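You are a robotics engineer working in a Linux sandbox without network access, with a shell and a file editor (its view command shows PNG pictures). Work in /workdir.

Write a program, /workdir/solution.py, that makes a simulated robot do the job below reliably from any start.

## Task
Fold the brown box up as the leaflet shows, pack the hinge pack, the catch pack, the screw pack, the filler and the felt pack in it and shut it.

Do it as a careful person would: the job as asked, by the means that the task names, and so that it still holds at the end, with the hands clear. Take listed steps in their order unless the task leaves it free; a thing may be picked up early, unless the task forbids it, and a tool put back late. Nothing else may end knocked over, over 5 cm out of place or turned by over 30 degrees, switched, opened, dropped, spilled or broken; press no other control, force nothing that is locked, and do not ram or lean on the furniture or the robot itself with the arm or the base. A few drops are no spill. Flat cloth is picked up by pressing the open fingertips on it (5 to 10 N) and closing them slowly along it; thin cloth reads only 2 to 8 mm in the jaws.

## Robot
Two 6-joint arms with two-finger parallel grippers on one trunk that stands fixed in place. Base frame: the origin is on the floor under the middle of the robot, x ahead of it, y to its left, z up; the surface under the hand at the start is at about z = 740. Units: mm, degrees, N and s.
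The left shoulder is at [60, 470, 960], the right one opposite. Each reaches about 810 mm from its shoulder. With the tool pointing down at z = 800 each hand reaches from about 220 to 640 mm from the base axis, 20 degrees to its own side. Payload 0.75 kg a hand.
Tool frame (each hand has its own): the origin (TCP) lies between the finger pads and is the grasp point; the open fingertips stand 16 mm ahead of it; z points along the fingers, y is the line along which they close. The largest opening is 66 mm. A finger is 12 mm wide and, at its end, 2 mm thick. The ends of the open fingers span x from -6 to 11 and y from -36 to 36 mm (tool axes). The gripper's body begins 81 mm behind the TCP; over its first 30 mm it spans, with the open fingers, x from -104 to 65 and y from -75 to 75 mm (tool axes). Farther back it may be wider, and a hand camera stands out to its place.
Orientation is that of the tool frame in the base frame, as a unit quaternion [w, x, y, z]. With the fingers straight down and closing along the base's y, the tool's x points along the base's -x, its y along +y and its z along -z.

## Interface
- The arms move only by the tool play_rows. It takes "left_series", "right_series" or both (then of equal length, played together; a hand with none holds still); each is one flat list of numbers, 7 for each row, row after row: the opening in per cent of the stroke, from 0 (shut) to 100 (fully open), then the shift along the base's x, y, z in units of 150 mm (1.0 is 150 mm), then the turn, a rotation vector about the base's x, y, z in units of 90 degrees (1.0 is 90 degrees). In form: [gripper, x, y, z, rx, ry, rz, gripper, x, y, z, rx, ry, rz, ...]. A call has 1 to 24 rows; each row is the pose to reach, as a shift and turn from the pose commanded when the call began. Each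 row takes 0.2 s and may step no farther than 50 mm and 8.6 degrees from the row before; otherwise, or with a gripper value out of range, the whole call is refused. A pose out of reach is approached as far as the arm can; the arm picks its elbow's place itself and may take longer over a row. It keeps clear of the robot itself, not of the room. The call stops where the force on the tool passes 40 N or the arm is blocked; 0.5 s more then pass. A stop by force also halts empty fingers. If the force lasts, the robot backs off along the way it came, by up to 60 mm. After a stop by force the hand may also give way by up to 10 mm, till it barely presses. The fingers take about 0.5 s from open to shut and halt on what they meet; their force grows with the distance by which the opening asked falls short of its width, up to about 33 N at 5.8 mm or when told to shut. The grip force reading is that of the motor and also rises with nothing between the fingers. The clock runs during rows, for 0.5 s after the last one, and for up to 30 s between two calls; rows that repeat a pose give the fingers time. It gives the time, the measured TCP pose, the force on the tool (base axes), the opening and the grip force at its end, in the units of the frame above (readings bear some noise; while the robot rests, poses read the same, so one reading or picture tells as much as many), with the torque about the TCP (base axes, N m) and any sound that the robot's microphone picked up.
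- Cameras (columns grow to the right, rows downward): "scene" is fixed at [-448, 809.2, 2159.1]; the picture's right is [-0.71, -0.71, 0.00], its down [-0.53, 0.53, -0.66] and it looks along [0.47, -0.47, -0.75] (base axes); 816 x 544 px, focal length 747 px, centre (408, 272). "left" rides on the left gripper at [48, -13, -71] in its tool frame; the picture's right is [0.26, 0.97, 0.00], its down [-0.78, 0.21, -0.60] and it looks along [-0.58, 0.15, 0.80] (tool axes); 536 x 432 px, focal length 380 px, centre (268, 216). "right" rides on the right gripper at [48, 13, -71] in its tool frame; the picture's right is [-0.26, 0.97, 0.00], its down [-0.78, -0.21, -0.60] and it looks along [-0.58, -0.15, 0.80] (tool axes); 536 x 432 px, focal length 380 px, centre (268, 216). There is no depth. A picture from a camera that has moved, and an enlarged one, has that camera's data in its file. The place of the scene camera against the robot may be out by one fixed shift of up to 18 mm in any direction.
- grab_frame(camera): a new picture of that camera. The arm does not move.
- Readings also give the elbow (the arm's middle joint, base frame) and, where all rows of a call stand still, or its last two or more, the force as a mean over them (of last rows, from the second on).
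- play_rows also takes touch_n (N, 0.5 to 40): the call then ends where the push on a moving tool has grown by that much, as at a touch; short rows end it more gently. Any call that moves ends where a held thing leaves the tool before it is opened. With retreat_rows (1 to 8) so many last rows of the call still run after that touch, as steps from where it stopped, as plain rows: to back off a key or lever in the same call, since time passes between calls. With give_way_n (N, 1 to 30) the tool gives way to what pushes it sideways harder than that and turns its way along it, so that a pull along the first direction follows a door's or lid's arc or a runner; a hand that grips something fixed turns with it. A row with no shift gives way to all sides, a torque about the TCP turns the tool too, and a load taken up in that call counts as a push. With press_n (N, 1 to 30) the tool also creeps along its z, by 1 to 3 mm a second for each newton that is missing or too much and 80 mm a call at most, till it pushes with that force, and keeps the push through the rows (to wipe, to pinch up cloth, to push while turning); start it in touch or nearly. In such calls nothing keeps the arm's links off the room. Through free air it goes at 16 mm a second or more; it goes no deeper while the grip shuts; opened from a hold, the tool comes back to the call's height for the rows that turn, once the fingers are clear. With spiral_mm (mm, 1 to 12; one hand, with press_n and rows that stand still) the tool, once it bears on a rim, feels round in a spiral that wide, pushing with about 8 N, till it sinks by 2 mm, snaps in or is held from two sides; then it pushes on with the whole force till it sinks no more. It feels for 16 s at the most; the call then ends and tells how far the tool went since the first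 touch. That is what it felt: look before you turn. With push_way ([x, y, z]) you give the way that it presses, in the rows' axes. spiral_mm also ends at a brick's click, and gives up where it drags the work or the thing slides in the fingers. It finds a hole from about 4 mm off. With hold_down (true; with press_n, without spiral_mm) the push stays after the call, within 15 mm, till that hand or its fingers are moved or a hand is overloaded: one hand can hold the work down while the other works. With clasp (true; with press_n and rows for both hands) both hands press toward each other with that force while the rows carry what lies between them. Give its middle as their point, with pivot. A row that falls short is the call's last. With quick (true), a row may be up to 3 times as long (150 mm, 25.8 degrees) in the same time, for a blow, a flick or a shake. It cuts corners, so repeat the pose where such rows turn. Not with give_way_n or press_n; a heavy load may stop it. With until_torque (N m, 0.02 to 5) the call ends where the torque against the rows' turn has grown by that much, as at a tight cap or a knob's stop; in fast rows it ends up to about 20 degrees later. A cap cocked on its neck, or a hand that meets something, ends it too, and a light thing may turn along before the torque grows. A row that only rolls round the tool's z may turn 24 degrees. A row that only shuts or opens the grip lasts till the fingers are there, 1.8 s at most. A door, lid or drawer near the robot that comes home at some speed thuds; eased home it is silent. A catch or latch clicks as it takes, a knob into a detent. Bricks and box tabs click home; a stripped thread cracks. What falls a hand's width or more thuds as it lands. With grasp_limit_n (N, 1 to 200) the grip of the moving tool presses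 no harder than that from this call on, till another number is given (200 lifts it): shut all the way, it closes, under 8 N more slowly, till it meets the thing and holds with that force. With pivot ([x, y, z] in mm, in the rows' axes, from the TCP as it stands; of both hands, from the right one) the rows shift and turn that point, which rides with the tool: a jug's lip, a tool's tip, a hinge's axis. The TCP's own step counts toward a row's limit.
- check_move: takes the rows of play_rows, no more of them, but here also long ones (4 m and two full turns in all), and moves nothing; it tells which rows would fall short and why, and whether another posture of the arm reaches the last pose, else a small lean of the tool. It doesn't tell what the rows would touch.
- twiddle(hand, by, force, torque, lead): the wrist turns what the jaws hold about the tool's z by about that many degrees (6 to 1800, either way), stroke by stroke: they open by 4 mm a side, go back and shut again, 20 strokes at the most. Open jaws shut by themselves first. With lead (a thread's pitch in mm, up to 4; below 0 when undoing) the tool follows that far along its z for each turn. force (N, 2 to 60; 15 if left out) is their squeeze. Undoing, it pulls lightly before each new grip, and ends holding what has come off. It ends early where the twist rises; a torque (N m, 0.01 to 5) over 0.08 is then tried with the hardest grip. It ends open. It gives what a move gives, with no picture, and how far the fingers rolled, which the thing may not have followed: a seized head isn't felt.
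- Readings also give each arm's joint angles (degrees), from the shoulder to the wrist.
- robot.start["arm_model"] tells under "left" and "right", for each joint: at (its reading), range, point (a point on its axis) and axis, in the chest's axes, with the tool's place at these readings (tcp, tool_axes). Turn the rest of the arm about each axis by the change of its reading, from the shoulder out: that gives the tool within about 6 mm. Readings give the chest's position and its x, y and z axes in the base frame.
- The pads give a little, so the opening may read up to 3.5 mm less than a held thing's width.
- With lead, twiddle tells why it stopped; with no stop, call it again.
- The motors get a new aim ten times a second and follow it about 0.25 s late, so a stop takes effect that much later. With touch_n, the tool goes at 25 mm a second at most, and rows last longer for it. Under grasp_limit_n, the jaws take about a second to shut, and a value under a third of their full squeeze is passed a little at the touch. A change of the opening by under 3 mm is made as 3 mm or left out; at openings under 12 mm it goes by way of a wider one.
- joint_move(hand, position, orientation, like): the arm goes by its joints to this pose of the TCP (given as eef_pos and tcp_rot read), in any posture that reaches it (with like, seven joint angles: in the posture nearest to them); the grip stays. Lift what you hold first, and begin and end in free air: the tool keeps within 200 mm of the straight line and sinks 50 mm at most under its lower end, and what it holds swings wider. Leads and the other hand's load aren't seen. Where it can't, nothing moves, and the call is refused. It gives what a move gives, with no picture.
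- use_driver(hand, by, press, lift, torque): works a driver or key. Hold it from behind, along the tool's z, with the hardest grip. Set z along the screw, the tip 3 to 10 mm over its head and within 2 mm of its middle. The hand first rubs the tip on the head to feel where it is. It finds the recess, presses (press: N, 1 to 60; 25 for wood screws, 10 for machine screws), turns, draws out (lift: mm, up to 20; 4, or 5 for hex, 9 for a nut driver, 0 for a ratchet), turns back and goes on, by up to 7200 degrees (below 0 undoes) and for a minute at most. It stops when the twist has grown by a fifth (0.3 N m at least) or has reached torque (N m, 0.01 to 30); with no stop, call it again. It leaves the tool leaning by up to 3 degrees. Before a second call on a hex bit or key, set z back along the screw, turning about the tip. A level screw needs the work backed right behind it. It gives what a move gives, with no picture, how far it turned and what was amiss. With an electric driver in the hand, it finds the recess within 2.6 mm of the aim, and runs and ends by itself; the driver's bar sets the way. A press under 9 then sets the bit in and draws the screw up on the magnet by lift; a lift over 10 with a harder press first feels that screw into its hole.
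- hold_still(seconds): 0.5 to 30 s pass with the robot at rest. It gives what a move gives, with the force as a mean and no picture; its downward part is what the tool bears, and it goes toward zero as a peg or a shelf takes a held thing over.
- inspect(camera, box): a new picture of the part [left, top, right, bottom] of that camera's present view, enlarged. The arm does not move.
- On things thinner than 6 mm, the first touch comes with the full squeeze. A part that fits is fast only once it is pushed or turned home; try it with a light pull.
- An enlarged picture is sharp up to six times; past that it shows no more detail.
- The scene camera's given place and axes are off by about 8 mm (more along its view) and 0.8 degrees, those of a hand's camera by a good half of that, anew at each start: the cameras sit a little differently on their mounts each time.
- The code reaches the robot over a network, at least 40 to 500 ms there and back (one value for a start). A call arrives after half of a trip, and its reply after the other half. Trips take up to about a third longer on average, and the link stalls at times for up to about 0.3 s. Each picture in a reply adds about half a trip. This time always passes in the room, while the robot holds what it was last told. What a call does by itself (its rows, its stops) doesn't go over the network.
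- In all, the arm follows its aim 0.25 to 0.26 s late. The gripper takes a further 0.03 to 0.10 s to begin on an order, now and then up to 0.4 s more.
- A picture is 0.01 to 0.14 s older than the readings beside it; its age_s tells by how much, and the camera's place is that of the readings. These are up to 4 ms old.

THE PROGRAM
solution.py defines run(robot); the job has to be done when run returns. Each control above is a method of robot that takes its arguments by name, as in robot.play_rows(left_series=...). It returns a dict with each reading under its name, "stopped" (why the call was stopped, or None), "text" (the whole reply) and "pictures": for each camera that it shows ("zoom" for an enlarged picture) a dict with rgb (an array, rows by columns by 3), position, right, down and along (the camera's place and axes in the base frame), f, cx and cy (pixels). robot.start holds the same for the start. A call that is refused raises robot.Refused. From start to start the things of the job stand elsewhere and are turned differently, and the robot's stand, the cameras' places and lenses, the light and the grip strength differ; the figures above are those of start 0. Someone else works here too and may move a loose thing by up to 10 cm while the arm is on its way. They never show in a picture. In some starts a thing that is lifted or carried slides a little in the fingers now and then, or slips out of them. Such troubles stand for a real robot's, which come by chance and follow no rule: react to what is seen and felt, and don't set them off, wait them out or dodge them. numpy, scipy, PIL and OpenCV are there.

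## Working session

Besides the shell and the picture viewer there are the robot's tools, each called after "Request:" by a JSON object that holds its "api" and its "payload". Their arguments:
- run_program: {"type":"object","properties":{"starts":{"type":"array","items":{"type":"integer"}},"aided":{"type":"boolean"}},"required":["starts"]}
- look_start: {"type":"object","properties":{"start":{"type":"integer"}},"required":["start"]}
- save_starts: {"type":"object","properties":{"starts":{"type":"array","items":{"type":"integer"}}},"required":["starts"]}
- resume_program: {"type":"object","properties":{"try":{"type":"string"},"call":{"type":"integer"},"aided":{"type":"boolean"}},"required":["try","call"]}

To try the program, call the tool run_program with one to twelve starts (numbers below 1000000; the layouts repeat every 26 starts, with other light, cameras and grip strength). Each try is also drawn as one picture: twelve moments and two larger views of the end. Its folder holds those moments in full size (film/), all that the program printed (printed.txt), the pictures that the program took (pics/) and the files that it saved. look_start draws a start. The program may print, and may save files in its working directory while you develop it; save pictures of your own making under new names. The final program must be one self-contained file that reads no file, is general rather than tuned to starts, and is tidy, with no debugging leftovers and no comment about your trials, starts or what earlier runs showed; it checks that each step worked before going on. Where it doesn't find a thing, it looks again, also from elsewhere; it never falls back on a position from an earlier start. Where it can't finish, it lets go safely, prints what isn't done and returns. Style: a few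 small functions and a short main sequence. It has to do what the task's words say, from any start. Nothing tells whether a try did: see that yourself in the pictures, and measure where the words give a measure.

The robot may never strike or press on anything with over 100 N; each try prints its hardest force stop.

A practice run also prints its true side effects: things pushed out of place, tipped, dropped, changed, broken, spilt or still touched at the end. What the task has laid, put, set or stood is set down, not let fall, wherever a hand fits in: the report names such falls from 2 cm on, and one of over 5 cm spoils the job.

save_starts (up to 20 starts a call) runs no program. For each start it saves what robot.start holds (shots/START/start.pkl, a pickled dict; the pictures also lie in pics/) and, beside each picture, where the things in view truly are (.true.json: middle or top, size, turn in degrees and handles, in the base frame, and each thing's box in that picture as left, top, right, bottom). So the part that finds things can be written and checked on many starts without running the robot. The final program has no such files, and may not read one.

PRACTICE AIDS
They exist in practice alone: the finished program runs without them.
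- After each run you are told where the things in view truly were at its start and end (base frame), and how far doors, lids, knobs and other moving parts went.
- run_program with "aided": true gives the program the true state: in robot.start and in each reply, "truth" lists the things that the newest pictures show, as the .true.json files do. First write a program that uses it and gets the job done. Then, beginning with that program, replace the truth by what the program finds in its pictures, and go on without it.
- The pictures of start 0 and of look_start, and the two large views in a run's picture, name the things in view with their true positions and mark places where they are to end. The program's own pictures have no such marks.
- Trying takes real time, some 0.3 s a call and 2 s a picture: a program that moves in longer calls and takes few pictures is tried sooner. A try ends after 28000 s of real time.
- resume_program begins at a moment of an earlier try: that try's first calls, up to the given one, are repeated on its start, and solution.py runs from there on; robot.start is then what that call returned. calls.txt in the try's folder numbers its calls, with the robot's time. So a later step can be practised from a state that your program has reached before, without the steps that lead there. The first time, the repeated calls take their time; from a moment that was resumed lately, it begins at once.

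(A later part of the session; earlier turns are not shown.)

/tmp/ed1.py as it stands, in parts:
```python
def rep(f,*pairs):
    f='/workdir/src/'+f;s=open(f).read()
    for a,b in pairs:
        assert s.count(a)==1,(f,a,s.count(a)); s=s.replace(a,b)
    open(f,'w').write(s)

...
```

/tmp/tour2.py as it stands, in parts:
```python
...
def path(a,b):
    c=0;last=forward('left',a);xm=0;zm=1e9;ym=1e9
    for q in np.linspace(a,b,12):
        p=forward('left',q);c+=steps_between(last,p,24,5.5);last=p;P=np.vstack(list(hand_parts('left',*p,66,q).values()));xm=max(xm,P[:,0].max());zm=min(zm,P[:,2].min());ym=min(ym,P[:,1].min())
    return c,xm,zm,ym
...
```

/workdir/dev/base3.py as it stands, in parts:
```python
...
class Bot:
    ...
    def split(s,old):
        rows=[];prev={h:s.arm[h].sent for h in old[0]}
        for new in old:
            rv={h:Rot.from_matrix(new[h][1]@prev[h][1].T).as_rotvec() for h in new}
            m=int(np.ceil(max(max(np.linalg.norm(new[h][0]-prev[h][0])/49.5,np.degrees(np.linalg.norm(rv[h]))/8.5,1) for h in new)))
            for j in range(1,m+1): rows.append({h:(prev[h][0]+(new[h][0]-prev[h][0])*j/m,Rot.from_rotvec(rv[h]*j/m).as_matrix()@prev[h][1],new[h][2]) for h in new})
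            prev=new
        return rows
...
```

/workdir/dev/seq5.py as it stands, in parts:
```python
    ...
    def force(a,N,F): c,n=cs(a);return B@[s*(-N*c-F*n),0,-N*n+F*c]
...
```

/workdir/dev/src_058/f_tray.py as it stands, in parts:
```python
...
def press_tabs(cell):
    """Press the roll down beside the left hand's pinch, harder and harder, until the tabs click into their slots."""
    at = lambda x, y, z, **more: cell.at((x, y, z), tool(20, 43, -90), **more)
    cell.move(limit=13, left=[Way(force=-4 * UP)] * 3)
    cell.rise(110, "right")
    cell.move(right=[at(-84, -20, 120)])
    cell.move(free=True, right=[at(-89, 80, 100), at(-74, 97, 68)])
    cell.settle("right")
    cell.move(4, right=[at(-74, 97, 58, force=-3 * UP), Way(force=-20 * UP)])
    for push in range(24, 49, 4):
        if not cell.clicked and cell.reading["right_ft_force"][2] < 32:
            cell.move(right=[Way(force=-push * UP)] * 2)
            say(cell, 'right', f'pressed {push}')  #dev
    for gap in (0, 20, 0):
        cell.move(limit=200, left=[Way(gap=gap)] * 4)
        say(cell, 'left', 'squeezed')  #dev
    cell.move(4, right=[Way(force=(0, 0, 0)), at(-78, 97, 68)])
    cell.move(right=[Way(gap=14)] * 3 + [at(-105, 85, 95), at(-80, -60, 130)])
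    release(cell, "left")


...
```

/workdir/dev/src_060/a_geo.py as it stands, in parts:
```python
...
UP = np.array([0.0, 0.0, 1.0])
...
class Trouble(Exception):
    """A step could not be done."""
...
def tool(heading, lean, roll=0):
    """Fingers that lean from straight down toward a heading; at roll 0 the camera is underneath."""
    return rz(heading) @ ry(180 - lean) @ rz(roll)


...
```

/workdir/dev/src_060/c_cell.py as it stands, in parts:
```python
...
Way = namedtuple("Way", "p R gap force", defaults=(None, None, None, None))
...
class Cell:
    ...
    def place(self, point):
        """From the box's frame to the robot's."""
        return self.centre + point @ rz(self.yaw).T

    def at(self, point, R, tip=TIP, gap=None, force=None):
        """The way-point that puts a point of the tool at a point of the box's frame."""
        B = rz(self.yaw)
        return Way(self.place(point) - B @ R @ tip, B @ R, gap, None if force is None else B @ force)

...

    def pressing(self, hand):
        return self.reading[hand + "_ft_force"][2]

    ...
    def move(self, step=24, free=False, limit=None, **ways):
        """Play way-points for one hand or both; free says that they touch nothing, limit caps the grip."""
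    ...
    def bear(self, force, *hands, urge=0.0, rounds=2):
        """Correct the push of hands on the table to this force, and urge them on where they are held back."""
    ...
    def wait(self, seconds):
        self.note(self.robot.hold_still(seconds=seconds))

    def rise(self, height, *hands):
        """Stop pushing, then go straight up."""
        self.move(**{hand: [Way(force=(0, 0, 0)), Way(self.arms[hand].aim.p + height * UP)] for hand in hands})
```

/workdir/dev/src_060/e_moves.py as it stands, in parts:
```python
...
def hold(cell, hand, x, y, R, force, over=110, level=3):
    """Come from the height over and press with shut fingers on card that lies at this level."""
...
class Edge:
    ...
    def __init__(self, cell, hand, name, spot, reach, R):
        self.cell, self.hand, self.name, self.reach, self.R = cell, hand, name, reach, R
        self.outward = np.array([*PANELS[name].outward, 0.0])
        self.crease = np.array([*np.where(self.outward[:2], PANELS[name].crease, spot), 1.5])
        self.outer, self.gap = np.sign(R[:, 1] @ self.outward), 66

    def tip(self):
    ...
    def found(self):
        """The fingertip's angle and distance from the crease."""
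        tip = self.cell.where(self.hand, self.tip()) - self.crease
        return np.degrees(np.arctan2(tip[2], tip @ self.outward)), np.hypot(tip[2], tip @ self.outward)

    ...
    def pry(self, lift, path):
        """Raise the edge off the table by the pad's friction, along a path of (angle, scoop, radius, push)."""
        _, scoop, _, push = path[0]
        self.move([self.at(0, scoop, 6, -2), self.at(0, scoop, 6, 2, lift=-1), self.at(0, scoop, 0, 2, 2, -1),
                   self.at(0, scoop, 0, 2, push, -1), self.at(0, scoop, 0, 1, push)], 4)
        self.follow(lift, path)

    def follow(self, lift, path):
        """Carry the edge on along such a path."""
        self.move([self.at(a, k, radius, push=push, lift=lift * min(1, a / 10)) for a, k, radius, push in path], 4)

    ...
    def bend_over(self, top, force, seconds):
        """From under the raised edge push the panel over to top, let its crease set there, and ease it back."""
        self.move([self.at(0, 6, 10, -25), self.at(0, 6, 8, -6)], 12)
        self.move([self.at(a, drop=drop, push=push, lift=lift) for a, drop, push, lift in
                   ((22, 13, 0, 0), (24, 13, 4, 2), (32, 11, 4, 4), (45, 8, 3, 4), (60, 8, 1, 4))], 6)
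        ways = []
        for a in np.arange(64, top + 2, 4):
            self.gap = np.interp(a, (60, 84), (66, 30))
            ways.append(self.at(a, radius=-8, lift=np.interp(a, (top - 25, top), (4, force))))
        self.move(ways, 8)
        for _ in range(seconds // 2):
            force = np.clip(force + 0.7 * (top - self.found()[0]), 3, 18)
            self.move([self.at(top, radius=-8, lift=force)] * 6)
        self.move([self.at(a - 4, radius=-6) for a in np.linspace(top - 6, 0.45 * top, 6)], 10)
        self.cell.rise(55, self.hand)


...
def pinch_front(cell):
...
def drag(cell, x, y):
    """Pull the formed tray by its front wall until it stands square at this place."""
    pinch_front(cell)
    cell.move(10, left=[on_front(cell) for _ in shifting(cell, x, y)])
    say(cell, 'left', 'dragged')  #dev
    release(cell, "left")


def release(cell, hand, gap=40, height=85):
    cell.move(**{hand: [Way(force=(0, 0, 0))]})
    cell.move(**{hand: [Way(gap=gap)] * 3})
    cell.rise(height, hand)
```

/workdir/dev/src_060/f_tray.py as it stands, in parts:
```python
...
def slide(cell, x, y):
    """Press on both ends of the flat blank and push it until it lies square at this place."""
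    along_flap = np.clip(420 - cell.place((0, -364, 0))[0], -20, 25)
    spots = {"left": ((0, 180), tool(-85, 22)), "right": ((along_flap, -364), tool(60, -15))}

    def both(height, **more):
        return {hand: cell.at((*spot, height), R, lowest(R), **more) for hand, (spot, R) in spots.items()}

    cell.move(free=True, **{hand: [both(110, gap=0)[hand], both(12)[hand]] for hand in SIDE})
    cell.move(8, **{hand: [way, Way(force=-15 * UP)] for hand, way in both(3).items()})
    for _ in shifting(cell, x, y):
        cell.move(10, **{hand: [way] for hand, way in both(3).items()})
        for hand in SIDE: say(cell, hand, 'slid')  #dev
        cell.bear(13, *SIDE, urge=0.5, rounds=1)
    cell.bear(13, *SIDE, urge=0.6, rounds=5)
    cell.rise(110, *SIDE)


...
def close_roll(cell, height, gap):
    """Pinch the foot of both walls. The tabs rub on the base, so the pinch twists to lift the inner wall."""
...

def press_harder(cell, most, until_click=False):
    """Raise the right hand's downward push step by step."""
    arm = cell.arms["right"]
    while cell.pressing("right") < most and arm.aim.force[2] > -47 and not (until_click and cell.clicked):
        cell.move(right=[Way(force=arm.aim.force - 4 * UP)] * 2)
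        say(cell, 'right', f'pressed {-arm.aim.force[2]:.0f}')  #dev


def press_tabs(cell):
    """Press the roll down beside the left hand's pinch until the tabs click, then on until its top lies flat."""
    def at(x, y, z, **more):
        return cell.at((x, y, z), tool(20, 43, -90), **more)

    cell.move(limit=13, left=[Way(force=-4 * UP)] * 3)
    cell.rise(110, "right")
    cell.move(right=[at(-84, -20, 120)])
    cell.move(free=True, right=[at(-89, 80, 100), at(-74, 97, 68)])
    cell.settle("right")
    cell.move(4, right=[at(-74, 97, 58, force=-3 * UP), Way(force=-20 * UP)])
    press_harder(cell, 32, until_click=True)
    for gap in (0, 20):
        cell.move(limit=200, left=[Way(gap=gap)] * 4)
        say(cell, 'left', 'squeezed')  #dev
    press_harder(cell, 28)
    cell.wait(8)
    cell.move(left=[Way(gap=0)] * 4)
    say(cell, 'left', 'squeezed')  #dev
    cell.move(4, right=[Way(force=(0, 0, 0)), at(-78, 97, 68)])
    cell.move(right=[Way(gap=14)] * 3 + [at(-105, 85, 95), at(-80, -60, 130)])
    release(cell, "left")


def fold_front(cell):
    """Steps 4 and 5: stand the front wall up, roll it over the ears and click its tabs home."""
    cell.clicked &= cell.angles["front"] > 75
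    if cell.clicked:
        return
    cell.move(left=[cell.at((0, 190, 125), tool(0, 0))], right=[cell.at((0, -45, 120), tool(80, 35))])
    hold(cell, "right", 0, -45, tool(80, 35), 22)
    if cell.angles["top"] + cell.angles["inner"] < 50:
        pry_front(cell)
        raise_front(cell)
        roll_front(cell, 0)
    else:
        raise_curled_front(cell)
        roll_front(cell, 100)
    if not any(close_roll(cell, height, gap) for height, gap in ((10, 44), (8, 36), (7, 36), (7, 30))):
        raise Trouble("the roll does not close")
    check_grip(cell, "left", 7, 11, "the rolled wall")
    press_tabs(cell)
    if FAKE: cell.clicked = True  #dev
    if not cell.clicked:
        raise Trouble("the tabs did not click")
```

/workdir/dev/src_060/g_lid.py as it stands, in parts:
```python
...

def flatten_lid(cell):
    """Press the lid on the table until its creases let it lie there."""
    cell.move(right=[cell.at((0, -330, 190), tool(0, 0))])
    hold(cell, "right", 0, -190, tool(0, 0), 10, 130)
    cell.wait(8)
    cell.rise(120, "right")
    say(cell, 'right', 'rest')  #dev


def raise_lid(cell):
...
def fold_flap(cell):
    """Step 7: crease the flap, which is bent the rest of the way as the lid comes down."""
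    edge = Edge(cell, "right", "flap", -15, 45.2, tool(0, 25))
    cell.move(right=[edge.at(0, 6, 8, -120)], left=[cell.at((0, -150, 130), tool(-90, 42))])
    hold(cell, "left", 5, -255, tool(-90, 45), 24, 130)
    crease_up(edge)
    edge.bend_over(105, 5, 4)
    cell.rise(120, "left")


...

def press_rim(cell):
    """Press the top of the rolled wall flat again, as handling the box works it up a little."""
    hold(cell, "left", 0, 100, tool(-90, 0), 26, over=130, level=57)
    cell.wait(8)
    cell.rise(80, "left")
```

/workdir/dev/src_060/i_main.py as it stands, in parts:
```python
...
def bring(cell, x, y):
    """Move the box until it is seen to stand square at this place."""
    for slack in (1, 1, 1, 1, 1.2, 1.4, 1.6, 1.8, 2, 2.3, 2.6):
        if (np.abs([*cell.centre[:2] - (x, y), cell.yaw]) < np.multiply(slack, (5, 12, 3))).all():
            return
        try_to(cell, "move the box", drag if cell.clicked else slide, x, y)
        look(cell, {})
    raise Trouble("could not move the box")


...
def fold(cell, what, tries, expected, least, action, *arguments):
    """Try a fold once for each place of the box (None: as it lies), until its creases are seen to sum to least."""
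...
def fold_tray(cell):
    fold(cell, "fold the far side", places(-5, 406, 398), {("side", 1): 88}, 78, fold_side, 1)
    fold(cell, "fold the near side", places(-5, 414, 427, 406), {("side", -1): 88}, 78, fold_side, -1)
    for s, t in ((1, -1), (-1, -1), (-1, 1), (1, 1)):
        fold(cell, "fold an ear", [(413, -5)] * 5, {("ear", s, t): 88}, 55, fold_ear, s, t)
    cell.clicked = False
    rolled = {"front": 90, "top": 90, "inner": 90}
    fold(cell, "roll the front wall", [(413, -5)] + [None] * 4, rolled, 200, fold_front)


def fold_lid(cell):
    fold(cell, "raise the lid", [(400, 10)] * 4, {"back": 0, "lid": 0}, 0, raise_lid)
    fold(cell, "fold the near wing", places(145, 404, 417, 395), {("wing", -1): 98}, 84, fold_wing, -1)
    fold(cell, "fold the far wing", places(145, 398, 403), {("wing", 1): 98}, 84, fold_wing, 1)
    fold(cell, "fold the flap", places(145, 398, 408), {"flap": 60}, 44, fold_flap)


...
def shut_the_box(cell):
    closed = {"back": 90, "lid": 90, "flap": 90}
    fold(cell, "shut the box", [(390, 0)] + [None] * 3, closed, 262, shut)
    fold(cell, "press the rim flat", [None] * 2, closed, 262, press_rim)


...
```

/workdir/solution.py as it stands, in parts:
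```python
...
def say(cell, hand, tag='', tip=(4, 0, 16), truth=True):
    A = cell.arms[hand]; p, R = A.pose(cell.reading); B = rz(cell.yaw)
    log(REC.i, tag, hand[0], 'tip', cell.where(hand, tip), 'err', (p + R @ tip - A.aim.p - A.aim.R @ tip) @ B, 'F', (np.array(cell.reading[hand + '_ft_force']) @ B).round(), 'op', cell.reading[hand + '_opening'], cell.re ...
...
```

```bash
cd /workdir/src; cat > /tmp/ed13.py <<'EOF'
exec(open('/tmp/ed1.py').read().split("rep('a_geo.py'")[0])
rep('c_cell.py',
('''    def pressing(self, hand):''', '''    def is_tray(self):
        """Whether the tabs have clicked and still hold the front wall up."""
        return self.clicked and self.angles["front"] > 75

    def pressing(self, hand):'''))
rep('e_moves.py',
('''        self.outer, self.gap = np.sign(R[:, 1] @ self.outward), 66
''', '''        self.outer, self.gap, self.low = np.sign(R[:, 1] @ self.outward), 66, 2
'''),
('''        _, scoop, _, push = path[0]
        self.move([self.at(0, scoop, 6, -2), self.at(0, scoop, 6, 2, lift=-1), self.at(0, scoop, 0, 2, 2, -1),
                   self.at(0, scoop, 0, 2, push, -1), self.at(0, scoop, 0, 1, push)], 4)
        self.follow(lift, path)
''', '''        (_, scoop, _, push), low = path[0], self.low
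        self.move([self.at(0, scoop, 6, -2), self.at(0, scoop, 6, low, lift=-1), self.at(0, scoop, 0, low, 2, -1),
                   self.at(0, scoop, 0, low, push, -1), self.at(0, scoop, 0, low - 1, push)], 4)
        if self.found()[1] < self.reach - 10:  # the fingertip went over the edge
            self.low += 2
        self.follow(lift, path)
'''),
('''                   ((22, 13, 0, 0), (24, 13, 4, 2), (32, 11, 4, 4), (45, 8, 3, 4), (60, 8, 1, 4))], 6)
''', '''                   ((22, 13, 0, 0), (22, 13, 9, 1), (32, 13, 8, 3), (45, 12, 5, 4), (60, 11, 2, 4))], 6)
'''),
('''            ways.append(self.at(a, radius=-8, lift=np.interp(a, (top - 25, top), (4, force))))
''', '''            radius, lift = np.interp(a, (100, top), (-13, -8)), np.interp(a, (top - 25, top), (4, force))
            ways.append(self.at(a, radius=radius, lift=lift))
'''))
rep('f_tray.py',
('''    """Press on both ends of the flat blank and push it until it lies square at this place."""
    along_flap = np.clip(420 - cell.place((0, -364, 0))[0], -20, 25)
    spots = {"left": ((0, 180), tool(-85, 22)), "right": ((along_flap, -364), tool(60, -15))}
''', '''    """Press on both ends of what lies flat of the blank, and push it until it lies square at this place."""
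    front_end = 0, 180 if cell.angles["front"] < 10 else -10
    lid_end = np.clip(420 - cell.place((0, -364, 0))[0], -20, 25), -364
    spots = {"left": (front_end, tool(-85, 22)), "right": (lid_end, tool(60, -15))}
'''),
('''def press_harder(cell, most, until_click=False):
    """Raise the right hand's downward push step by step."""
    arm = cell.arms["right"]
    while cell.pressing("right") < most and arm.aim.force[2] > -47 and not (until_click and cell.clicked):
        cell.move(right=[Way(force=arm.aim.force - 4 * UP)] * 2)
        say(cell, 'right', f'pressed {-arm.aim.force[2]:.0f}')  #dev


''', ''),
('''    """Press the roll down beside the left hand's pinch until the tabs click, then on until its top lies flat."""
''', '''    """Press the roll down beside the left hand's pinch, harder and harder, until the tabs click."""
'''),
('''    press_harder(cell, 32, until_click=True)
    for gap in (0, 20):
        cell.move(limit=200, left=[Way(gap=gap)] * 4)
        say(cell, 'left', 'squeezed')  #dev
    press_harder(cell, 28)
    cell.wait(8)
    cell.move(left=[Way(gap=0)] * 4)
    say(cell, 'left', 'squeezed')  #dev
''', '''    for push in range(24, 49, 4):
        if cell.pressing("right") < 32 and not cell.clicked:
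            cell.move(right=[Way(force=-push * UP)] * 2)
            say(cell, 'right', f'pressed {push}')  #dev
    for gap in (0, 20, 0):
        cell.move(limit=200, left=[Way(gap=gap)] * 4)
        say(cell, 'left', 'squeezed')  #dev
'''),
('''    cell.clicked &= cell.angles["front"] > 75
    if cell.clicked:
        return
''', '''    if cell.is_tray():
        return
    cell.clicked = False
'''),
('''    if not any(close_roll(''', '''    cell.bear(13, "right")
    if not any(close_roll('''),
('''        raise Trouble("the tabs did not click")
''', '''        raise Trouble("the tabs did not click")


def press_rim(cell):
    """Press the top of the rolled wall flat, which seats the tabs fully."""
    hold(cell, "left", 0, 100, tool(-90, 0), 26, over=130, level=57)
    cell.wait(8)
    cell.rise(80, "left")
'''))
rep('g_lid.py',
('''

def press_rim(cell):
    """Press the top of the rolled wall flat again, as handling the box works it up a little."""
    hold(cell, "left", 0, 100, tool(-90, 0), 26, over=130, level=57)
    cell.wait(8)
    cell.rise(80, "left")
''', ''),
('''def flatten_lid(cell):
    """Press the lid on the table until its creases let it lie there."""
''', '''def hold_tray(cell):
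    hold(cell, "left", 0, -25, tool(-90, 42), 19)


def flatten_lid(cell):
    """With the tray held, press the lid on the table until its creases let it lie there; then let both go."""
'''),
('''    say(cell, 'right', 'rest')  #dev
''', '''    say(cell, 'right', 'rest')  #dev
    cell.rise(100, "left")
'''),
('''        flatten_lid(cell)
    pinch_front(cell)
''', '''        hold_tray(cell)
        flatten_lid(cell)
    pinch_front(cell)
'''),
('''    release(cell, "left")
    hold(cell, "left", 0, -25, tool(-90, 42), 19)
''', '''    release(cell, "left")
    hold_tray(cell)
'''),
('''    flatten_lid(cell)
    cell.rise(100, "left")
''', '''    flatten_lid(cell)
'''),
('edge.bend_over(105, 5, 4)', 'edge.bend_over(112, 5, 4)'))
rep('i_main.py',
('drag if cell.clicked else slide', 'drag if cell.is_tray() else slide'),
('''    cell.clicked = False
''', ''),
('''[(413, -5)] + [None] * 4, rolled, 200, fold_front)
''', '''[(413, -5)] * 5, rolled, 200, fold_front)
    fold(cell, "press the rim flat", [None] * 2, rolled, 200, press_rim)
'''),
('{"flap": 60}, 44', '{"flap": 63}, 52'),
('''    fold(cell, "press the rim flat", [None] * 2, closed''', '''    fold(cell, "press the rim flat again", [None] * 2, closed'''))
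EOF
python3 /tmp/ed13.py; ./all.sh; python3 -c "import ast;ast.parse(open('../solution.py').read())"; time ./fk.sh "0 1" bend_over press_rim slide; cat fake.py
```

```text
1: 139 fold_side:946/bend_over:841 {'r joints': 6} 140 fold_side:946/bend_over:842 {'r joints': 8} 426 fold_wing:1171/bend_over:841 {'l joints': 8} 427 fold_wing:1171/bend_over:842 {'l joints': 8} fake ok 1322.8999999999992 657
0: 172 fold_side:946/bend_over:841 {'r joints': 6} 173 fold_side:946/bend_over:842 {'r joints': 8} 459 fold_wing:1171/bend_over:841 {'l joints': 8} 460 fold_wing:1171/bend_over:842 {'l joints': 8} fake ok 1428.2999999999997 695
"""Kinematic stand-in for the robot: catches reach errors, near collisions and typos before a real try."""
import sys,pickle,json,inspect,numpy as np
sys.path.insert(0,'/workdir/dev')
from geom import hand_parts,poly_dist,cKDTree,Rot,nearest,margin,inverse,SIDE
class Fake:
    class Refused(Exception): pass
    def __init__(s,n,g):
        s.start=pickle.load(open(f'/workdir/shots/{n}/start.pkl','rb'));s.start['truth']=json.load(open(f'/workdir/shots/{n}/pics/000_scene.true.json'))['things'];s.G=g;g['FAKE']=s
        s.P={h:(np.array(s.start[h+'_eef_pos']),Rot.from_quat(np.roll(s.start[h+'_tcp_rot'],-1)).as_matrix()) for h in SIDE};s.t=0;s.g={h:100 for h in SIDE};s.q={h:inverse(h,*s.P[h]) for h in SIDE};s.n=0
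    def reply(s):
        r=dict(s.start,text='clock',clock=s.t,pictures={},stopped=None);s.n+=1
        for h,(p,R) in s.P.items():
            sag,play=s.G['sag_and_play'](h,s.q[h]);q=s.q[h]+sag;p,R=s.G['forward'](h,q)
            r[h+'_eef_pos']=list(p);r[h+'_tcp_rot']=list(np.roll(Rot.from_matrix(R).as_quat(),1));r[h+'_joint angles']=list(np.insert(q,2,0));r[h+'_opening']=s.g[h]*.66
        return r
    def play_rows(s,left_series=None,right_series=None,**k):
        for h,x in(('left',left_series),('right',right_series)):
            if not x: continue
            x=np.reshape(x,(-1,7));p0,R0=s.P[h];assert len(x)<=24
            for r in x:
                p,R=p0+150*r[1:4],Rot.from_rotvec(r[4:]*np.pi/2).as_matrix()@R0;pp,RR=s.P[h]
                assert np.linalg.norm(p-pp)<=50 and np.degrees(Rot.from_matrix(R@RR.T).magnitude())<=8.6,'row too long';assert 0<=r[0]<=100
                q=nearest(h,p,R,s.q[h])
                if q is None or np.abs(q-s.q[h]).max()>25: print('JOINTS',s.n,h,s.q[h],q)
                s.P[h]=(p,R);s.g[h]=r[0];s.q[h]=s.q[h] if q is None else q
        s.t+=.2*len(left_series or right_series)/7+.7;return s.reply()
    def joint_move(s,hand,position,orientation,like=None):
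        s.P[hand]=(np.array(position),Rot.from_quat(np.roll(orientation,-1)).as_matrix());s.q[hand]=nearest(hand,*s.P[hand],np.delete(like,2));s.t+=3;return s.reply()
    def hold_still(s,seconds): s.t+=seconds;return s.reply()
    def grab_frame(s,camera): return dict(s.reply(),pictures={camera:s.start['pictures'].get(camera)})
    def inspect(s,camera,box): return s.grab_frame(camera)
    def check(s,c,rows):
        if len(sys.argv)>2 and not any(f.function in sys.argv[2:] for f in inspect.stack()): return
        low={};G=s.G;tag='/'.join(f'{f.function}:{f.lineno}' for f in inspect.stack()[2:6][::-1] if f.function not in('move','against','<module>','run','attempt','fold','<listcomp>'))
        def note(k,v): low[k]=min(low.get(k,1e9),v)
        n=max(map(len,rows.values()));q={h:c.arms[h].q for h in SIDE};B=G['rz'](c.yaw);fr={k:G['panel_frame'](k,c.angles) for k in G['PANELS']}
        for i in list(range(0,n-1,2))+[n-1]:
            parts={}
            for h in SIDE:
                p,R,g,f=rows[h][min(i,len(rows[h])-1)] if h in rows else c.arms[h].aim
                qq=nearest(h,p-c.arms[h].shift,R,q[h])
                if qq is None: print('UNREACHABLE',tag,h,p,inverse(h,p,R));continue
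                q[h]=qq;parts[h]=hand_parts(h,p,R,g,qq)
                if h not in rows: continue
                note(h[0]+' joints',margin(qq));note(h[0]+' sing',abs(qq[4]));note(h[0]+' reach',(605-np.linalg.norm(p-200*R[:,2]-G['shoulder'](h)))/2)
                for k,P in parts[h].items():
                    note(f'{h[0]} {k} platform',np.hypot(np.maximum(P[:,0]-170,0),np.maximum(P[:,2]-833,0)).min()-10)
                    if k in('f+','f-'): continue
                    note(f'{h[0]} {k} table',P[:,2].min()-740)
                    for nme,(Rp,t) in fr.items(): note(f'{h[0]} {k} {nme}',poly_dist(((P-c.centre)@B-t)@Rp,G['PANELS'][nme].outline).min())
            if len(parts)==2:
                T=cKDTree(np.vstack(list(parts['left'].values())));note('hands',T.query(np.vstack(list(parts['right'].values())))[0].min()-15)
        bad={k:round(v) for k,v in low.items() if v<8}
        if bad: print(s.n,tag,bad)
if __name__=='__main__':
    g={};exec(compile(open('/workdir/solution.py').read(),'solution.py','exec'),g);f=Fake(int(sys.argv[1]),g)
    T={t['name']:t for t in f.start['truth']};mir=[1]
    def fit_arms(cell,V):
        m=-1 if isinstance(cell.robot,g['Mirror']) else 1;mir[0]=m;b=T['brown box'];cell.centre=np.array([b['centre'][0],m*b['centre'][1],740]);cell.yaw=g['wrap'](b['yaw']-180 if m>0 else -b['yaw']);f.cell=cell;return True
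    def spot(view):
        return {name:f.cell.packs.get(name,np.array([T[name]['centre'][0],mir[0]*T[name]['centre'][1],mir[0]*T[name]['yaw']])) for name in g['PACKS']}
    g.update(in_shade=lambda c,e:False,fit_arms=fit_arms,spot_packs=spot,fit_box=lambda c,V,k:0,picture=lambda c,h:c.wait(.5))
    import os;os.makedirs('/tmp/fk',exist_ok=True);os.chdir('/tmp/fk');g['run'](f);print('fake ok',f.t,f.n)
real	0m41.322s
user	1m19.492s
sys	0m0.541s
```

```bash
cd /workdir; cp -r src dev/src_061
```

```text
(no output)
```

Request:
{"api": "run_program", "payload": {"starts": [105,106,107,108,109,111,113,115,116,118,120,121], "aided": true}}

```text
start 105: the program ran to its end; ended at 1360 s after 756 calls; force stops 0; side effects: none; picture: runs/061_start105/film.png
truly, at the start (base frame, mm): brown box middle [407.0, 13.0, 741.0], turned 170.0 degrees; hinge pack middle [354.0, 287.0, 750.0], turned 129.0 degrees; brown box inside top [407.0, 12.0, 743.0], turned 170.0 degrees; catch pack middle [364.0, -473.0, 750.0], turned -135.0 degrees; screw pack middle [477.0, 304.0, 750.0], turned -156.0 degrees; filler middle [455.0, -459.0, 750.0], turned 169.0 degrees; felt pack middle [325.0, -393.0, 749.0], turned 177.0 degrees; brown box right front ear middle [304.0, 162.0, 741.0], turned to -0.0 degrees (shut 90.0, open 0.0); brown box right side middle [281.0, 37.0, 741.0], turned to 0.0 degrees (shut 90.0, open 0.0); brown box front wall middle [430.0, 139.0, 741.0], turned to -0.0 degrees (shut 90.0, open 0.0); brown box wall top middle [436.0, 169.0, 741.0], turned to -0.0 degrees (shut 90.0, open 0.0); brown box inner wall middle [441.0, 198.0, 741.0], turned to -0.0 degrees (shut 90.0, open 0.0); brown box lid middle [361.0, -234.0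, 741.0], turned to 0.0 degrees (shut 90.0, open 0.0); brown box right lid wing middle [245.0, -216.0, 741.0], turned to 0.0 degrees (shut 90.0, open 0.0); brown box lid flap middle [340.0, -350.0, 741.0], turned to 0.0 degrees (shut 90.0, open 0.0); brown box right back ear middle [258.0, -89.0, 741.0], turned to 0.0 degrees (shut 90.0, open 0.0)
truly, at the end (base frame, mm): brown box middle [389.0, -4.0, 741.0], turned -180.0 degrees; brown box wall top middle [388.0, 94.0, 795.0], turned to 89.8 degrees (shut 90.0, open 0.0); brown box front wall middle [388.0, 97.0, 768.0], turned to 89.5 degrees (shut 90.0, open 0.0); brown box back wall middle [390.0, -106.0, 768.0], turned to 89.2 degrees (shut 90.0, open 0.0); brown box inner wall middle [388.0, 91.0, 768.0], turned to 90.7 degrees (shut 90.0, open 0.0); brown box lid middle [389.0, -10.0, 791.0], turned to 92.6 degrees (shut 90.0, open 0.0); brown box left lid wing middle [483.0, -6.0, 770.0], turned to 99.6 degrees (shut 90.0, open 0.0); brown box right lid wing middle [295.0, -8.0, 770.0], turned to 96.3 degrees (shut 90.0, open 0.0); brown box left side middle [491.0, -4.0, 768.0], turned to 89.5 degrees (shut 90.0, open 0.0)
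truly, parts that move: brown box right front ear turns from 90 (shut) to 0 (open) degrees: -0 at the start, -29.5 to 151.1 on the way, 89.6 at the end; brown box right side turns from 90 (shut) to 0 (open) degrees: 0 at the start, 0 to 147.3 on the way, 89.5 at the end; brown box front wall turns from 90 (shut) to 0 (open) degrees: -0 at the start, -0 to 90.6 on the way, 89.5 at the end; brown box wall top turns from 90 (shut) to 0 (open) degrees: -0 at the start, -0.3 to 98.2 on the way, 89.8 at the end; brown box inner wall turns from 90 (shut) to 0 (open) degrees: -0 at the start, -0 to 109.8 on the way, 90.7 at the end; brown box lid turns from 90 (shut) to 0 (open) degrees: 0 at the start, -2.4 to 92.6 on the way, 92.6 at the end; brown box right lid wing turns from 90 (shut) to 0 (open) degrees: 0 at the start, 0 to 161.7 on the way, 96.3 at the end; brown box lid flap turns from 90 (shut) to 0 (open) degrees: 0 at the start, -8.7 to 114.7 on the way, 86 at the end
While trying to pack the hinge pack: the hinge pack is not between the fingers

start 106: the program ran to its end; ended at 1373 s after 742 calls; force stops 0; side effects: none; picture: runs/061_start106/film.png
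truly, at the start (base frame, mm): brown box middle [468.0, 38.0, 741.0], turned 156.0 degrees; hinge pack middle [289.0, 433.0, 750.0], turned 8.0 degrees; brown box inside top [467.0, 36.0, 743.0], turned 156.0 degrees; catch pack middle [321.0, -406.0, 750.0], turned 109.0 degrees; screw pack middle [565.0, 418.0, 750.0], turned -169.0 degrees; filler middle [578.0, -290.0, 750.0], turned -135.0 degrees; felt pack middle [665.0, -335.0, 749.0], turned -153.0 degrees; brown box lid middle [364.0, -191.0, 741.0], turned to 0.0 degrees (shut 90.0, open 0.0); brown box left lid wing middle [470.0, -243.0, 741.0], turned to 0.0 degrees (shut 90.0, open 0.0); brown box back wall middle [415.0, -79.0, 741.0], turned to -0.0 degrees (shut 90.0, open 0.0); brown box lid flap middle [315.0, -299.0, 741.0], turned to 0.0 degrees (shut 90.0, open 0.0); brown box right lid wing middle [255.0, -145.0, 741.0], turned to 0.0 degrees (shut 90.0, open 0.0); brown box left back ear middle [532.0, -131.0, 741.0], turned to 0.0 degrees (shut 90.0, open 0.0); brown box right back ear middle [299.0, -25.0, 741.0], turned to 0.0 degrees (shut 90.0, open 0.0); brown box right side middle [351.0, 91.0, 741.0], turned to 0.0 degrees (shut 90.0, open 0.0); brown box right front ear middle [404.0, 207.0, 741.0], turned to -0.0 degrees (shut 90.0, open 0.0)
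truly, at the end (base frame, mm): brown box wall top middle [388.0, 100.0, 795.0], turned to 88.9 degrees (shut 90.0, open 0.0); brown box back wall middle [388.0, -101.0, 768.0], turned to 87.8 degrees (shut 90.0, open 0.0); brown box front wall middle [388.0, 104.0, 768.0], turned to 89.5 degrees (shut 90.0, open 0.0); brown box inner wall middle [388.0, 97.0, 769.0], turned to 91.6 degrees (shut 90.0, open 0.0); brown box lid middle [388.0, -5.0, 791.0], turned to 94.0 degrees (shut 90.0, open 0.0); brown box left lid wing middle [481.0, -2.0, 771.0], turned to 102.0 degrees (shut 90.0, open 0.0); brown box right lid wing middle [293.0, -2.0, 770.0], turned to 95.9 degrees (shut 90.0, open 0.0); brown box left side middle [490.0, 2.0, 768.0], turned to 89.6 degrees (shut 90.0, open 0.0); brown box right side middle [286.0, 2.0, 768.0], turned to 89.6 degrees (shut 90.0, open 0.0)
truly, parts that move: brown box lid turns from 90 (shut) to 0 (open) degrees: 0 at the start, -2.4 to 94 on the way, 94 at the end; brown box left lid wing turns from 90 (shut) to 0 (open) degrees: 0 at the start, 0 to 170.9 on the way, 102 at the end; brown box back wall turns from 90 (shut) to 0 (open) degrees: -0 at the start, -1.1 to 90.5 on the way, 87.8 at the end; brown box lid flap turns from 90 (shut) to 0 (open) degrees: 0 at the start, -10.3 to 118.5 on the way, 84.3 at the end; brown box right lid wing turns from 90 (shut) to 0 (open) degrees: 0 at the start, 0 to 161 on the way, 95.9 at the end; brown box left back ear turns from 90 (shut) to 0 (open) degrees: 0 at the start, -27.9 to 139.6 on the way, 89.5 at the end; brown box right back ear turns from 90 (shut) to 0 (open) degrees: 0 at the start, -40.5 to 143.2 on the way, 89.5 at the end; brown box right side turns from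 90 (shut) to 0 (open) degrees: 0 at the start, 0 to 149.8 on the way, 89.6 at the end

start 107: the program ran to its end; ended at 1649 s after 820 calls; force stops 0; side effects: none; picture: runs/061_start107/film.png
truly, at the start (base frame, mm): brown box middle [443.0, 4.0, 741.0], turned -163.0 degrees; hinge pack middle [336.0, 322.0, 750.0], turned -19.0 degrees; brown box inside top [444.0, 2.0, 743.0], turned -163.0 degrees; catch pack middle [391.0, -407.0, 750.0], turned 102.0 degrees; screw pack middle [468.0, 445.0, 750.0], turned -107.0 degrees; filler middle [684.0, -393.0, 750.0], turned -176.0 degrees; felt pack middle [316.0, -300.0, 749.0], turned 162.0 degrees; brown box right front ear middle [284.0, 89.0, 741.0], turned to -0.0 degrees (shut 90.0, open 0.0); brown box front wall middle [406.0, 127.0, 741.0], turned to -0.0 degrees (shut 90.0, open 0.0); brown box wall top middle [398.0, 155.0, 741.0], turned to -0.0 degrees (shut 90.0, open 0.0); brown box right back ear middle [358.0, -155.0, 741.0], turned to 0.0 degrees (shut 90.0, open 0.0); brown box inner wall middle [389.0, 184.0, 741.0], turned to 0.0 degrees (shut 90.0, open 0.0); brown box right side middle [321.0, -33.0, 741.0], turned to 0.0 degrees (shut 90.0, open 0.0); brown box right lid wing middle [404.0, -274.0, 741.0], turned to 0.0 degrees (shut 90.0, open 0.0); brown box back wall middle [480.0, -119.0, 741.0], turned to -0.0 degrees (shut 90.0, open 0.0); brown box lid middle [516.0, -237.0, 741.0], turned to 0.0 degrees (shut 90.0, open 0.0)
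truly, at the end (base frame, mm): brown box wall top middle [391.0, 94.0, 795.0], turned to 88.9 degrees (shut 90.0, open 0.0); brown box back wall middle [391.0, -107.0, 768.0], turned to 87.8 degrees (shut 90.0, open 0.0); brown box front wall middle [391.0, 98.0, 768.0], turned to 89.5 degrees (shut 90.0, open 0.0); brown box inner wall middle [391.0, 91.0, 769.0], turned to 91.6 degrees (shut 90.0, open 0.0); brown box lid middle [391.0, -11.0, 791.0], turned to 94.1 degrees (shut 90.0, open 0.0); brown box left lid wing middle [484.0, -9.0, 771.0], turned to 100.3 degrees (shut 90.0, open 0.0); brown box right lid wing middle [296.0, -8.0, 770.0], turned to 95.2 degrees (shut 90.0, open 0.0); brown box left side middle [493.0, -4.0, 768.0], turned to 89.6 degrees (shut 90.0, open 0.0)
truly, parts that move: brown box right front ear turns from 90 (shut) to 0 (open) degrees: -0 at the start, -52.6 to 147 on the way, 89.6 at the end; brown box front wall turns from 90 (shut) to 0 (open) degrees: -0 at the start, -0 to 90.5 on the way, 89.5 at the end; brown box wall top turns from 90 (shut) to 0 (open) degrees: -0 at the start, -0.3 to 98.2 on the way, 88.9 at the end; brown box right back ear turns from 90 (shut) to 0 (open) degrees: 0 at the start, -52.6 to 144.6 on the way, 89.5 at the end; brown box inner wall turns from 90 (shut) to 0 (open) degrees: 0 at the start, 0 to 110.4 on the way, 91.6 at the end; brown box right side turns from 90 (shut) to 0 (open) degrees: 0 at the start, 0 to 153 on the way, 89.6 at the end; brown box right lid wing turns from 90 (shut) to 0 (open) degrees: 0 at the start, 0 to 160.4 on the way, 95.2 at the end; brown box back wall turns from 90 (shut) to 0 (open) degrees: -0 at the start, -0.7 to 90.5 on the way, 87.8 at the end

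start 108: the program ran to its end; ended at 1468 s after 729 calls; force stops 0; side effects: none; picture: runs/061_start108/film.png
truly, at the start (base frame, mm): brown box middle [494.0, 23.0, 741.0], turned 178.0 degrees; hinge pack middle [683.0, 285.0, 750.0], turned -14.0 degrees; brown box inside top [494.0, 21.0, 743.0], turned 178.0 degrees; catch pack middle [459.0, -490.0, 750.0], turned -93.0 degrees; screw pack middle [434.0, 388.0, 750.0], turned 15.0 degrees; filler middle [365.0, -443.0, 750.0], turned 84.0 degrees; felt pack middle [325.0, -356.0, 749.0], turned 35.0 degrees; brown box right front ear middle [371.0, 155.0, 741.0], turned to -0.0 degrees (shut 90.0, open 0.0); brown box right side middle [366.0, 28.0, 741.0], turned to 0.0 degrees (shut 90.0, open 0.0); brown box front wall middle [499.0, 151.0, 741.0], turned to -0.0 degrees (shut 90.0, open 0.0); brown box wall top middle [500.0, 181.0, 741.0], turned to -0.0 degrees (shut 90.0, open 0.0); brown box inner wall middle [501.0, 210.0, 741.0], turned to 0.0 degrees (shut 90.0, open 0.0); brown box right back ear middle [361.0, -100.0, 741.0], turned to 0.0 degrees (shut 90.0, open 0.0); brown box right lid wing middle [366.0, -227.0, 741.0], turned to 0.0 degrees (shut 90.0, open 0.0); brown box back wall middle [489.0, -105.0, 741.0], turned to -0.0 degrees (shut 90.0, open 0.0); brown box lid middle [485.0, -228.0, 741.0], turned to 0.0 degrees (shut 90.0, open 0.0)
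truly, at the end (base frame, mm): brown box wall top middle [388.0, 99.0, 795.0], turned to 90.3 degrees (shut 90.0, open 0.0); brown box back wall middle [389.0, -102.0, 768.0], turned to 87.8 degrees (shut 90.0, open 0.0); brown box front wall middle [388.0, 103.0, 768.0], turned to 89.5 degrees (shut 90.0, open 0.0); brown box inner wall middle [388.0, 96.0, 768.0], turned to 90.2 degrees (shut 90.0, open 0.0); brown box lid middle [389.0, -6.0, 791.0], turned to 94.2 degrees (shut 90.0, open 0.0); brown box right lid wing middle [294.0, -4.0, 770.0], turned to 96.5 degrees (shut 90.0, open 0.0); brown box left side middle [491.0, 1.0, 768.0], turned to 89.6 degrees (shut 90.0, open 0.0); brown box right side middle [287.0, 0.0, 768.0], turned to 89.6 degrees (shut 90.0, open 0.0)
truly, parts that move: brown box right front ear turns from 90 (shut) to 0 (open) degrees: -0 at the start, -27.9 to 142 on the way, 89.6 at the end; brown box right side turns from 90 (shut) to 0 (open) degrees: 0 at the start, 0 to 146.9 on the way, 89.6 at the end; brown box front wall turns from 90 (shut) to 0 (open) degrees: -0 at the start, -0 to 90.6 on the way, 89.5 at the end; brown box wall top turns from 90 (shut) to 0 (open) degrees: -0 at the start, -0.4 to 98.2 on the way, 90.3 at the end; brown box inner wall turns from 90 (shut) to 0 (open) degrees: 0 at the start, -0.5 to 110.8 on the way, 90.2 at the end; brown box right back ear turns from 90 (shut) to 0 (open) degrees: 0 at the start, -27.9 to 143.2 on the way, 89.5 at the end; brown box right lid wing turns from 90 (shut) to 0 (open) degrees: 0 at the start, 0 to 162.3 on the way, 96.5 at the end; brown box back wall turns from 90 (shut) to 0 (open) degrees: -0 at the start, -0.3 to 90.5 on the way, 87.8 at the end

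start 109: the program ran to its end; ended at 1616 s after 859 calls; force stops 0; side effects: none; picture: runs/061_start109/film.png
truly, at the start (base frame, mm): brown box middle [412.0, 92.0, 741.0], turned 176.0 degrees; hinge pack middle [317.0, 453.0, 750.0], turned -11.0 degrees; brown box inside top [412.0, 90.0, 743.0], turned 176.0 degrees; catch pack middle [334.0, -372.0, 750.0], turned 124.0 degrees; screw pack middle [498.0, 400.0, 750.0], turned 179.0 degrees; filler middle [540.0, -317.0, 750.0], turned 50.0 degrees; felt pack middle [433.0, -365.0, 749.0], turned -45.0 degrees; brown box front wall middle [420.0, 220.0, 741.0], turned to -0.0 degrees (shut 90.0, open 0.0); brown box wall top middle [421.0, 250.0, 741.0], turned to -0.0 degrees (shut 90.0, open 0.0); brown box right front ear middle [292.0, 227.0, 741.0], turned to -0.0 degrees (shut 90.0, open 0.0); brown box right side middle [284.0, 100.0, 741.0], turned to 0.0 degrees (shut 90.0, open 0.0); brown box inner wall middle [423.0, 279.0, 741.0], turned to 0.0 degrees (shut 90.0, open 0.0); brown box left front ear middle [547.0, 211.0, 741.0], turned to -0.0 degrees (shut 90.0, open 0.0); brown box left side middle [540.0, 84.0, 741.0], turned to 0.0 degrees (shut 90.0, open 0.0); brown box back wall middle [404.0, -36.0, 741.0], turned to -0.0 degrees (shut 90.0, open 0.0); brown box right back ear middle [276.0, -28.0, 741.0], turned to 0.0 degrees (shut 90.0, open 0.0)
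truly, at the end (base frame, mm): brown box wall top middle [404.0, 102.0, 795.0], turned to 90.3 degrees (shut 90.0, open 0.0); brown box front wall middle [404.0, 105.0, 768.0], turned to 89.5 degrees (shut 90.0, open 0.0); brown box inner wall middle [404.0, 99.0, 768.0], turned to 90.2 degrees (shut 90.0, open 0.0); brown box back wall middle [404.0, -99.0, 768.0], turned to 87.8 degrees (shut 90.0, open 0.0); brown box lid middle [404.0, -4.0, 792.0], turned to 93.9 degrees (shut 90.0, open 0.0); brown box right lid wing middle [309.0, -1.0, 771.0], turned to 96.0 degrees (shut 90.0, open 0.0); brown box right side middle [302.0, 3.0, 768.0], turned to 89.6 degrees (shut 90.0, open 0.0); brown box left side middle [506.0, 4.0, 768.0], turned to 89.6 degrees (shut 90.0, open 0.0)
truly, parts that move: brown box front wall turns from 90 (shut) to 0 (open) degrees: -0 at the start, -0 to 90.5 on the way, 89.5 at the end; brown box wall top turns from 90 (shut) to 0 (open) degrees: -0 at the start, -0.3 to 98.2 on the way, 90.3 at the end; brown box right front ear turns from 90 (shut) to 0 (open) degrees: -0 at the start, -27.9 to 150.6 on the way, 89.6 at the end; brown box right side turns from 90 (shut) to 0 (open) degrees: 0 at the start, 0 to 146.9 on the way, 89.6 at the end; brown box inner wall turns from 90 (shut) to 0 (open) degrees: 0 at the start, 0 to 110.5 on the way, 90.2 at the end; brown box left front ear turns from 90 (shut) to 0 (open) degrees: -0 at the start, -22.4 to 154.1 on the way, 89.6 at the end; brown box left side turns from 90 (shut) to 0 (open) degrees: 0 at the start, 0 to 144.4 on the way, 89.6 at the end; brown box back wall turns from 90 (shut) to 0 (open) degrees: -0 at the start, -0.2 to 90.5 on the way, 87.8 at the end

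start 111: the program ran to its end; ended at 1678 s after 786 calls; force stops 0; side effects: none; picture: runs/061_start111/film.png
truly, at the start (base frame, mm): brown box middle [386.0, 116.0, 741.0], turned 174.0 degrees; hinge pack middle [409.0, 420.0, 750.0], turned 177.0 degrees; brown box inside top [386.0, 114.0, 743.0], turned 174.0 degrees; catch pack middle [625.0, -321.0, 750.0], turned 171.0 degrees; screw pack middle [538.0, 436.0, 750.0], turned 33.0 degrees; filler middle [660.0, -407.0, 750.0], turned 132.0 degrees; felt pack middle [303.0, -437.0, 749.0], turned -122.0 degrees; brown box lid middle [362.0, -134.0, 741.0], turned to 0.0 degrees (shut 90.0, open 0.0); brown box right lid wing middle [244.0, -127.0, 741.0], turned to 0.0 degrees (shut 90.0, open 0.0); brown box back wall middle [373.0, -12.0, 741.0], turned to -0.0 degrees (shut 90.0, open 0.0); brown box lid flap middle [350.0, -252.0, 741.0], turned to 0.0 degrees (shut 90.0, open 0.0); brown box right side middle [258.0, 128.0, 741.0], turned to 0.0 degrees (shut 90.0, open 0.0); brown box right back ear middle [246.0, 1.0, 741.0], turned to 0.0 degrees (shut 90.0, open 0.0); brown box left lid wing middle [479.0, -149.0, 741.0], turned to 0.0 degrees (shut 90.0, open 0.0); brown box left back ear middle [501.0, -24.0, 741.0], turned to 0.0 degrees (shut 90.0, open 0.0); brown box right front ear middle [271.0, 255.0, 741.0], turned to -0.0 degrees (shut 90.0, open 0.0)
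truly, at the end (base frame, mm): brown box middle [390.0, -7.0, 741.0], turned -180.0 degrees; brown box wall top middle [390.0, 92.0, 795.0], turned to 90.1 degrees (shut 90.0, open 0.0); brown box front wall middle [390.0, 95.0, 768.0], turned to 89.5 degrees (shut 90.0, open 0.0); brown box back wall middle [391.0, -110.0, 768.0], turned to 87.8 degrees (shut 90.0, open 0.0); brown box inner wall middle [390.0, 88.0, 768.0], turned to 90.3 degrees (shut 90.0, open 0.0); brown box lid middle [390.0, -14.0, 791.0], turned to 94.2 degrees (shut 90.0, open 0.0); leaflet middle [736.0, 142.0, 873.0], turned -80.0 degrees; brown box left lid wing middle [484.0, -11.0, 770.0], turned to 99.5 degrees (shut 90.0, open 0.0); brown box right lid wing middle [296.0, -12.0, 770.0], turned to 96.8 degrees (shut 90.0, open 0.0); brown box left side middle [492.0, -6.0, 768.0], turned to 89.6 degrees (shut 90.0, open 0.0); brown box right side middle [288.0, -7.0, 768.0], turned to 89.6 degrees (shut 90.0, open 0.0)
truly, parts that move: brown box lid turns from 90 (shut) to 0 (open) degrees: 0 at the start, -2.5 to 94.2 on the way, 94.2 at the end; brown box right lid wing turns from 90 (shut) to 0 (open) degrees: 0 at the start, 0 to 162.9 on the way, 96.8 at the end; brown box back wall turns from 90 (shut) to 0 (open) degrees: -0 at the start, -0.4 to 90.5 on the way, 87.8 at the end; brown box lid flap turns from 90 (shut) to 0 (open) degrees: 0 at the start, -8.8 to 114.8 on the way, 84.2 at the end; brown box right side turns from 90 (shut) to 0 (open) degrees: 0 at the start, 0 to 151.6 on the way, 89.6 at the end; brown box right back ear turns from 90 (shut) to 0 (open) degrees: 0 at the start, -47.3 to 142.2 on the way, 89.5 at the end; brown box left lid wing turns from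 90 (shut) to 0 (open) degrees: 0 at the start, 0 to 167.9 on the way, 99.5 at the end; brown box left back ear turns from 90 (shut) to 0 (open) degrees: 0 at the start, -25.1 to 145.5 on the way, 89.5 at the end
While trying to pack the hinge pack: the hinge pack is not between the fingers

start 113: the program ran to its end; ended at 1452 s after 775 calls; force stops 1, the hardest at 40 N; side effects: none; picture: runs/061_start113/film.png
truly, at the start (base frame, mm): brown box middle [398.0, 173.0, 741.0], turned -171.0 degrees; hinge pack middle [340.0, 488.0, 750.0], turned -141.0 degrees; brown box inside top [398.0, 171.0, 743.0], turned -171.0 degrees; catch pack middle [657.0, -233.0, 750.0], turned 179.0 degrees; screw pack middle [578.0, 438.0, 750.0], turned -103.0 degrees; filler middle [637.0, -309.0, 750.0], turned -81.0 degrees; felt pack middle [285.0, -221.0, 749.0], turned 53.0 degrees; brown box right lid wing middle [323.0, -98.0, 741.0], turned to 0.0 degrees (shut 90.0, open 0.0); brown box lid middle [439.0, -75.0, 741.0], turned to 0.0 degrees (shut 90.0, open 0.0); brown box right back ear middle [293.0, 26.0, 741.0], turned to 0.0 degrees (shut 90.0, open 0.0); brown box back wall middle [419.0, 46.0, 741.0], turned to -0.0 degrees (shut 90.0, open 0.0); brown box lid flap middle [458.0, -192.0, 741.0], turned to 0.0 degrees (shut 90.0, open 0.0); brown box front wall middle [377.0, 300.0, 741.0], turned to -0.0 degrees (shut 90.0, open 0.0); brown box wall top middle [372.0, 329.0, 741.0], turned to -0.0 degrees (shut 90.0, open 0.0); brown box right front ear middle [251.0, 278.0, 741.0], turned to -0.0 degrees (shut 90.0, open 0.0); brown box right side middle [272.0, 152.0, 741.0], turned to 0.0 degrees (shut 90.0, open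 0.0)
truly, at the end (base frame, mm): brown box wall top middle [395.0, 100.0, 795.0], turned to 88.6 degrees (shut 90.0, open 0.0); brown box front wall middle [395.0, 103.0, 768.0], turned to 89.5 degrees (shut 90.0, open 0.0); brown box inner wall middle [395.0, 97.0, 769.0], turned to 91.9 degrees (shut 90.0, open 0.0); brown box back wall middle [394.0, -101.0, 768.0], turned to 89.3 degrees (shut 90.0, open 0.0); brown box lid middle [394.0, -4.0, 791.0], turned to 92.6 degrees (shut 90.0, open 0.0); brown box left side middle [496.0, 1.0, 768.0], turned to 89.5 degrees (shut 90.0, open 0.0); brown box right lid wing middle [300.0, -1.0, 770.0], turned to 96.1 degrees (shut 90.0, open 0.0); brown box right side middle [293.0, 2.0, 768.0], turned to 89.5 degrees (shut 90.0, open 0.0)
truly, parts that move: brown box right lid wing turns from 90 (shut) to 0 (open) degrees: 0 at the start, 0 to 161.4 on the way, 96.1 at the end; brown box lid turns from 90 (shut) to 0 (open) degrees: 0 at the start, -2.3 to 92.6 on the way, 92.6 at the end; brown box right back ear turns from 90 (shut) to 0 (open) degrees: 0 at the start, -52.5 to 140.5 on the way, 89.6 at the end; brown box back wall turns from 90 (shut) to 0 (open) degrees: -0 at the start, -0.3 to 90.5 on the way, 89.3 at the end; brown box lid flap turns from 90 (shut) to 0 (open) degrees: 0 at the start, -8.3 to 117.9 on the way, 86.1 at the end; brown box front wall turns from 90 (shut) to 0 (open) degrees: -0 at the start, -0 to 90.6 on the way, 89.5 at the end; brown box wall top turns from 90 (shut) to 0 (open) degrees: -0 at the start, -0.3 to 98.2 on the way, 88.6 at the end; brown box right front ear turns from 90 (shut) to 0 (open) degrees: -0 at the start, -52.6 to 146.3 on the way, 89.6 at the end
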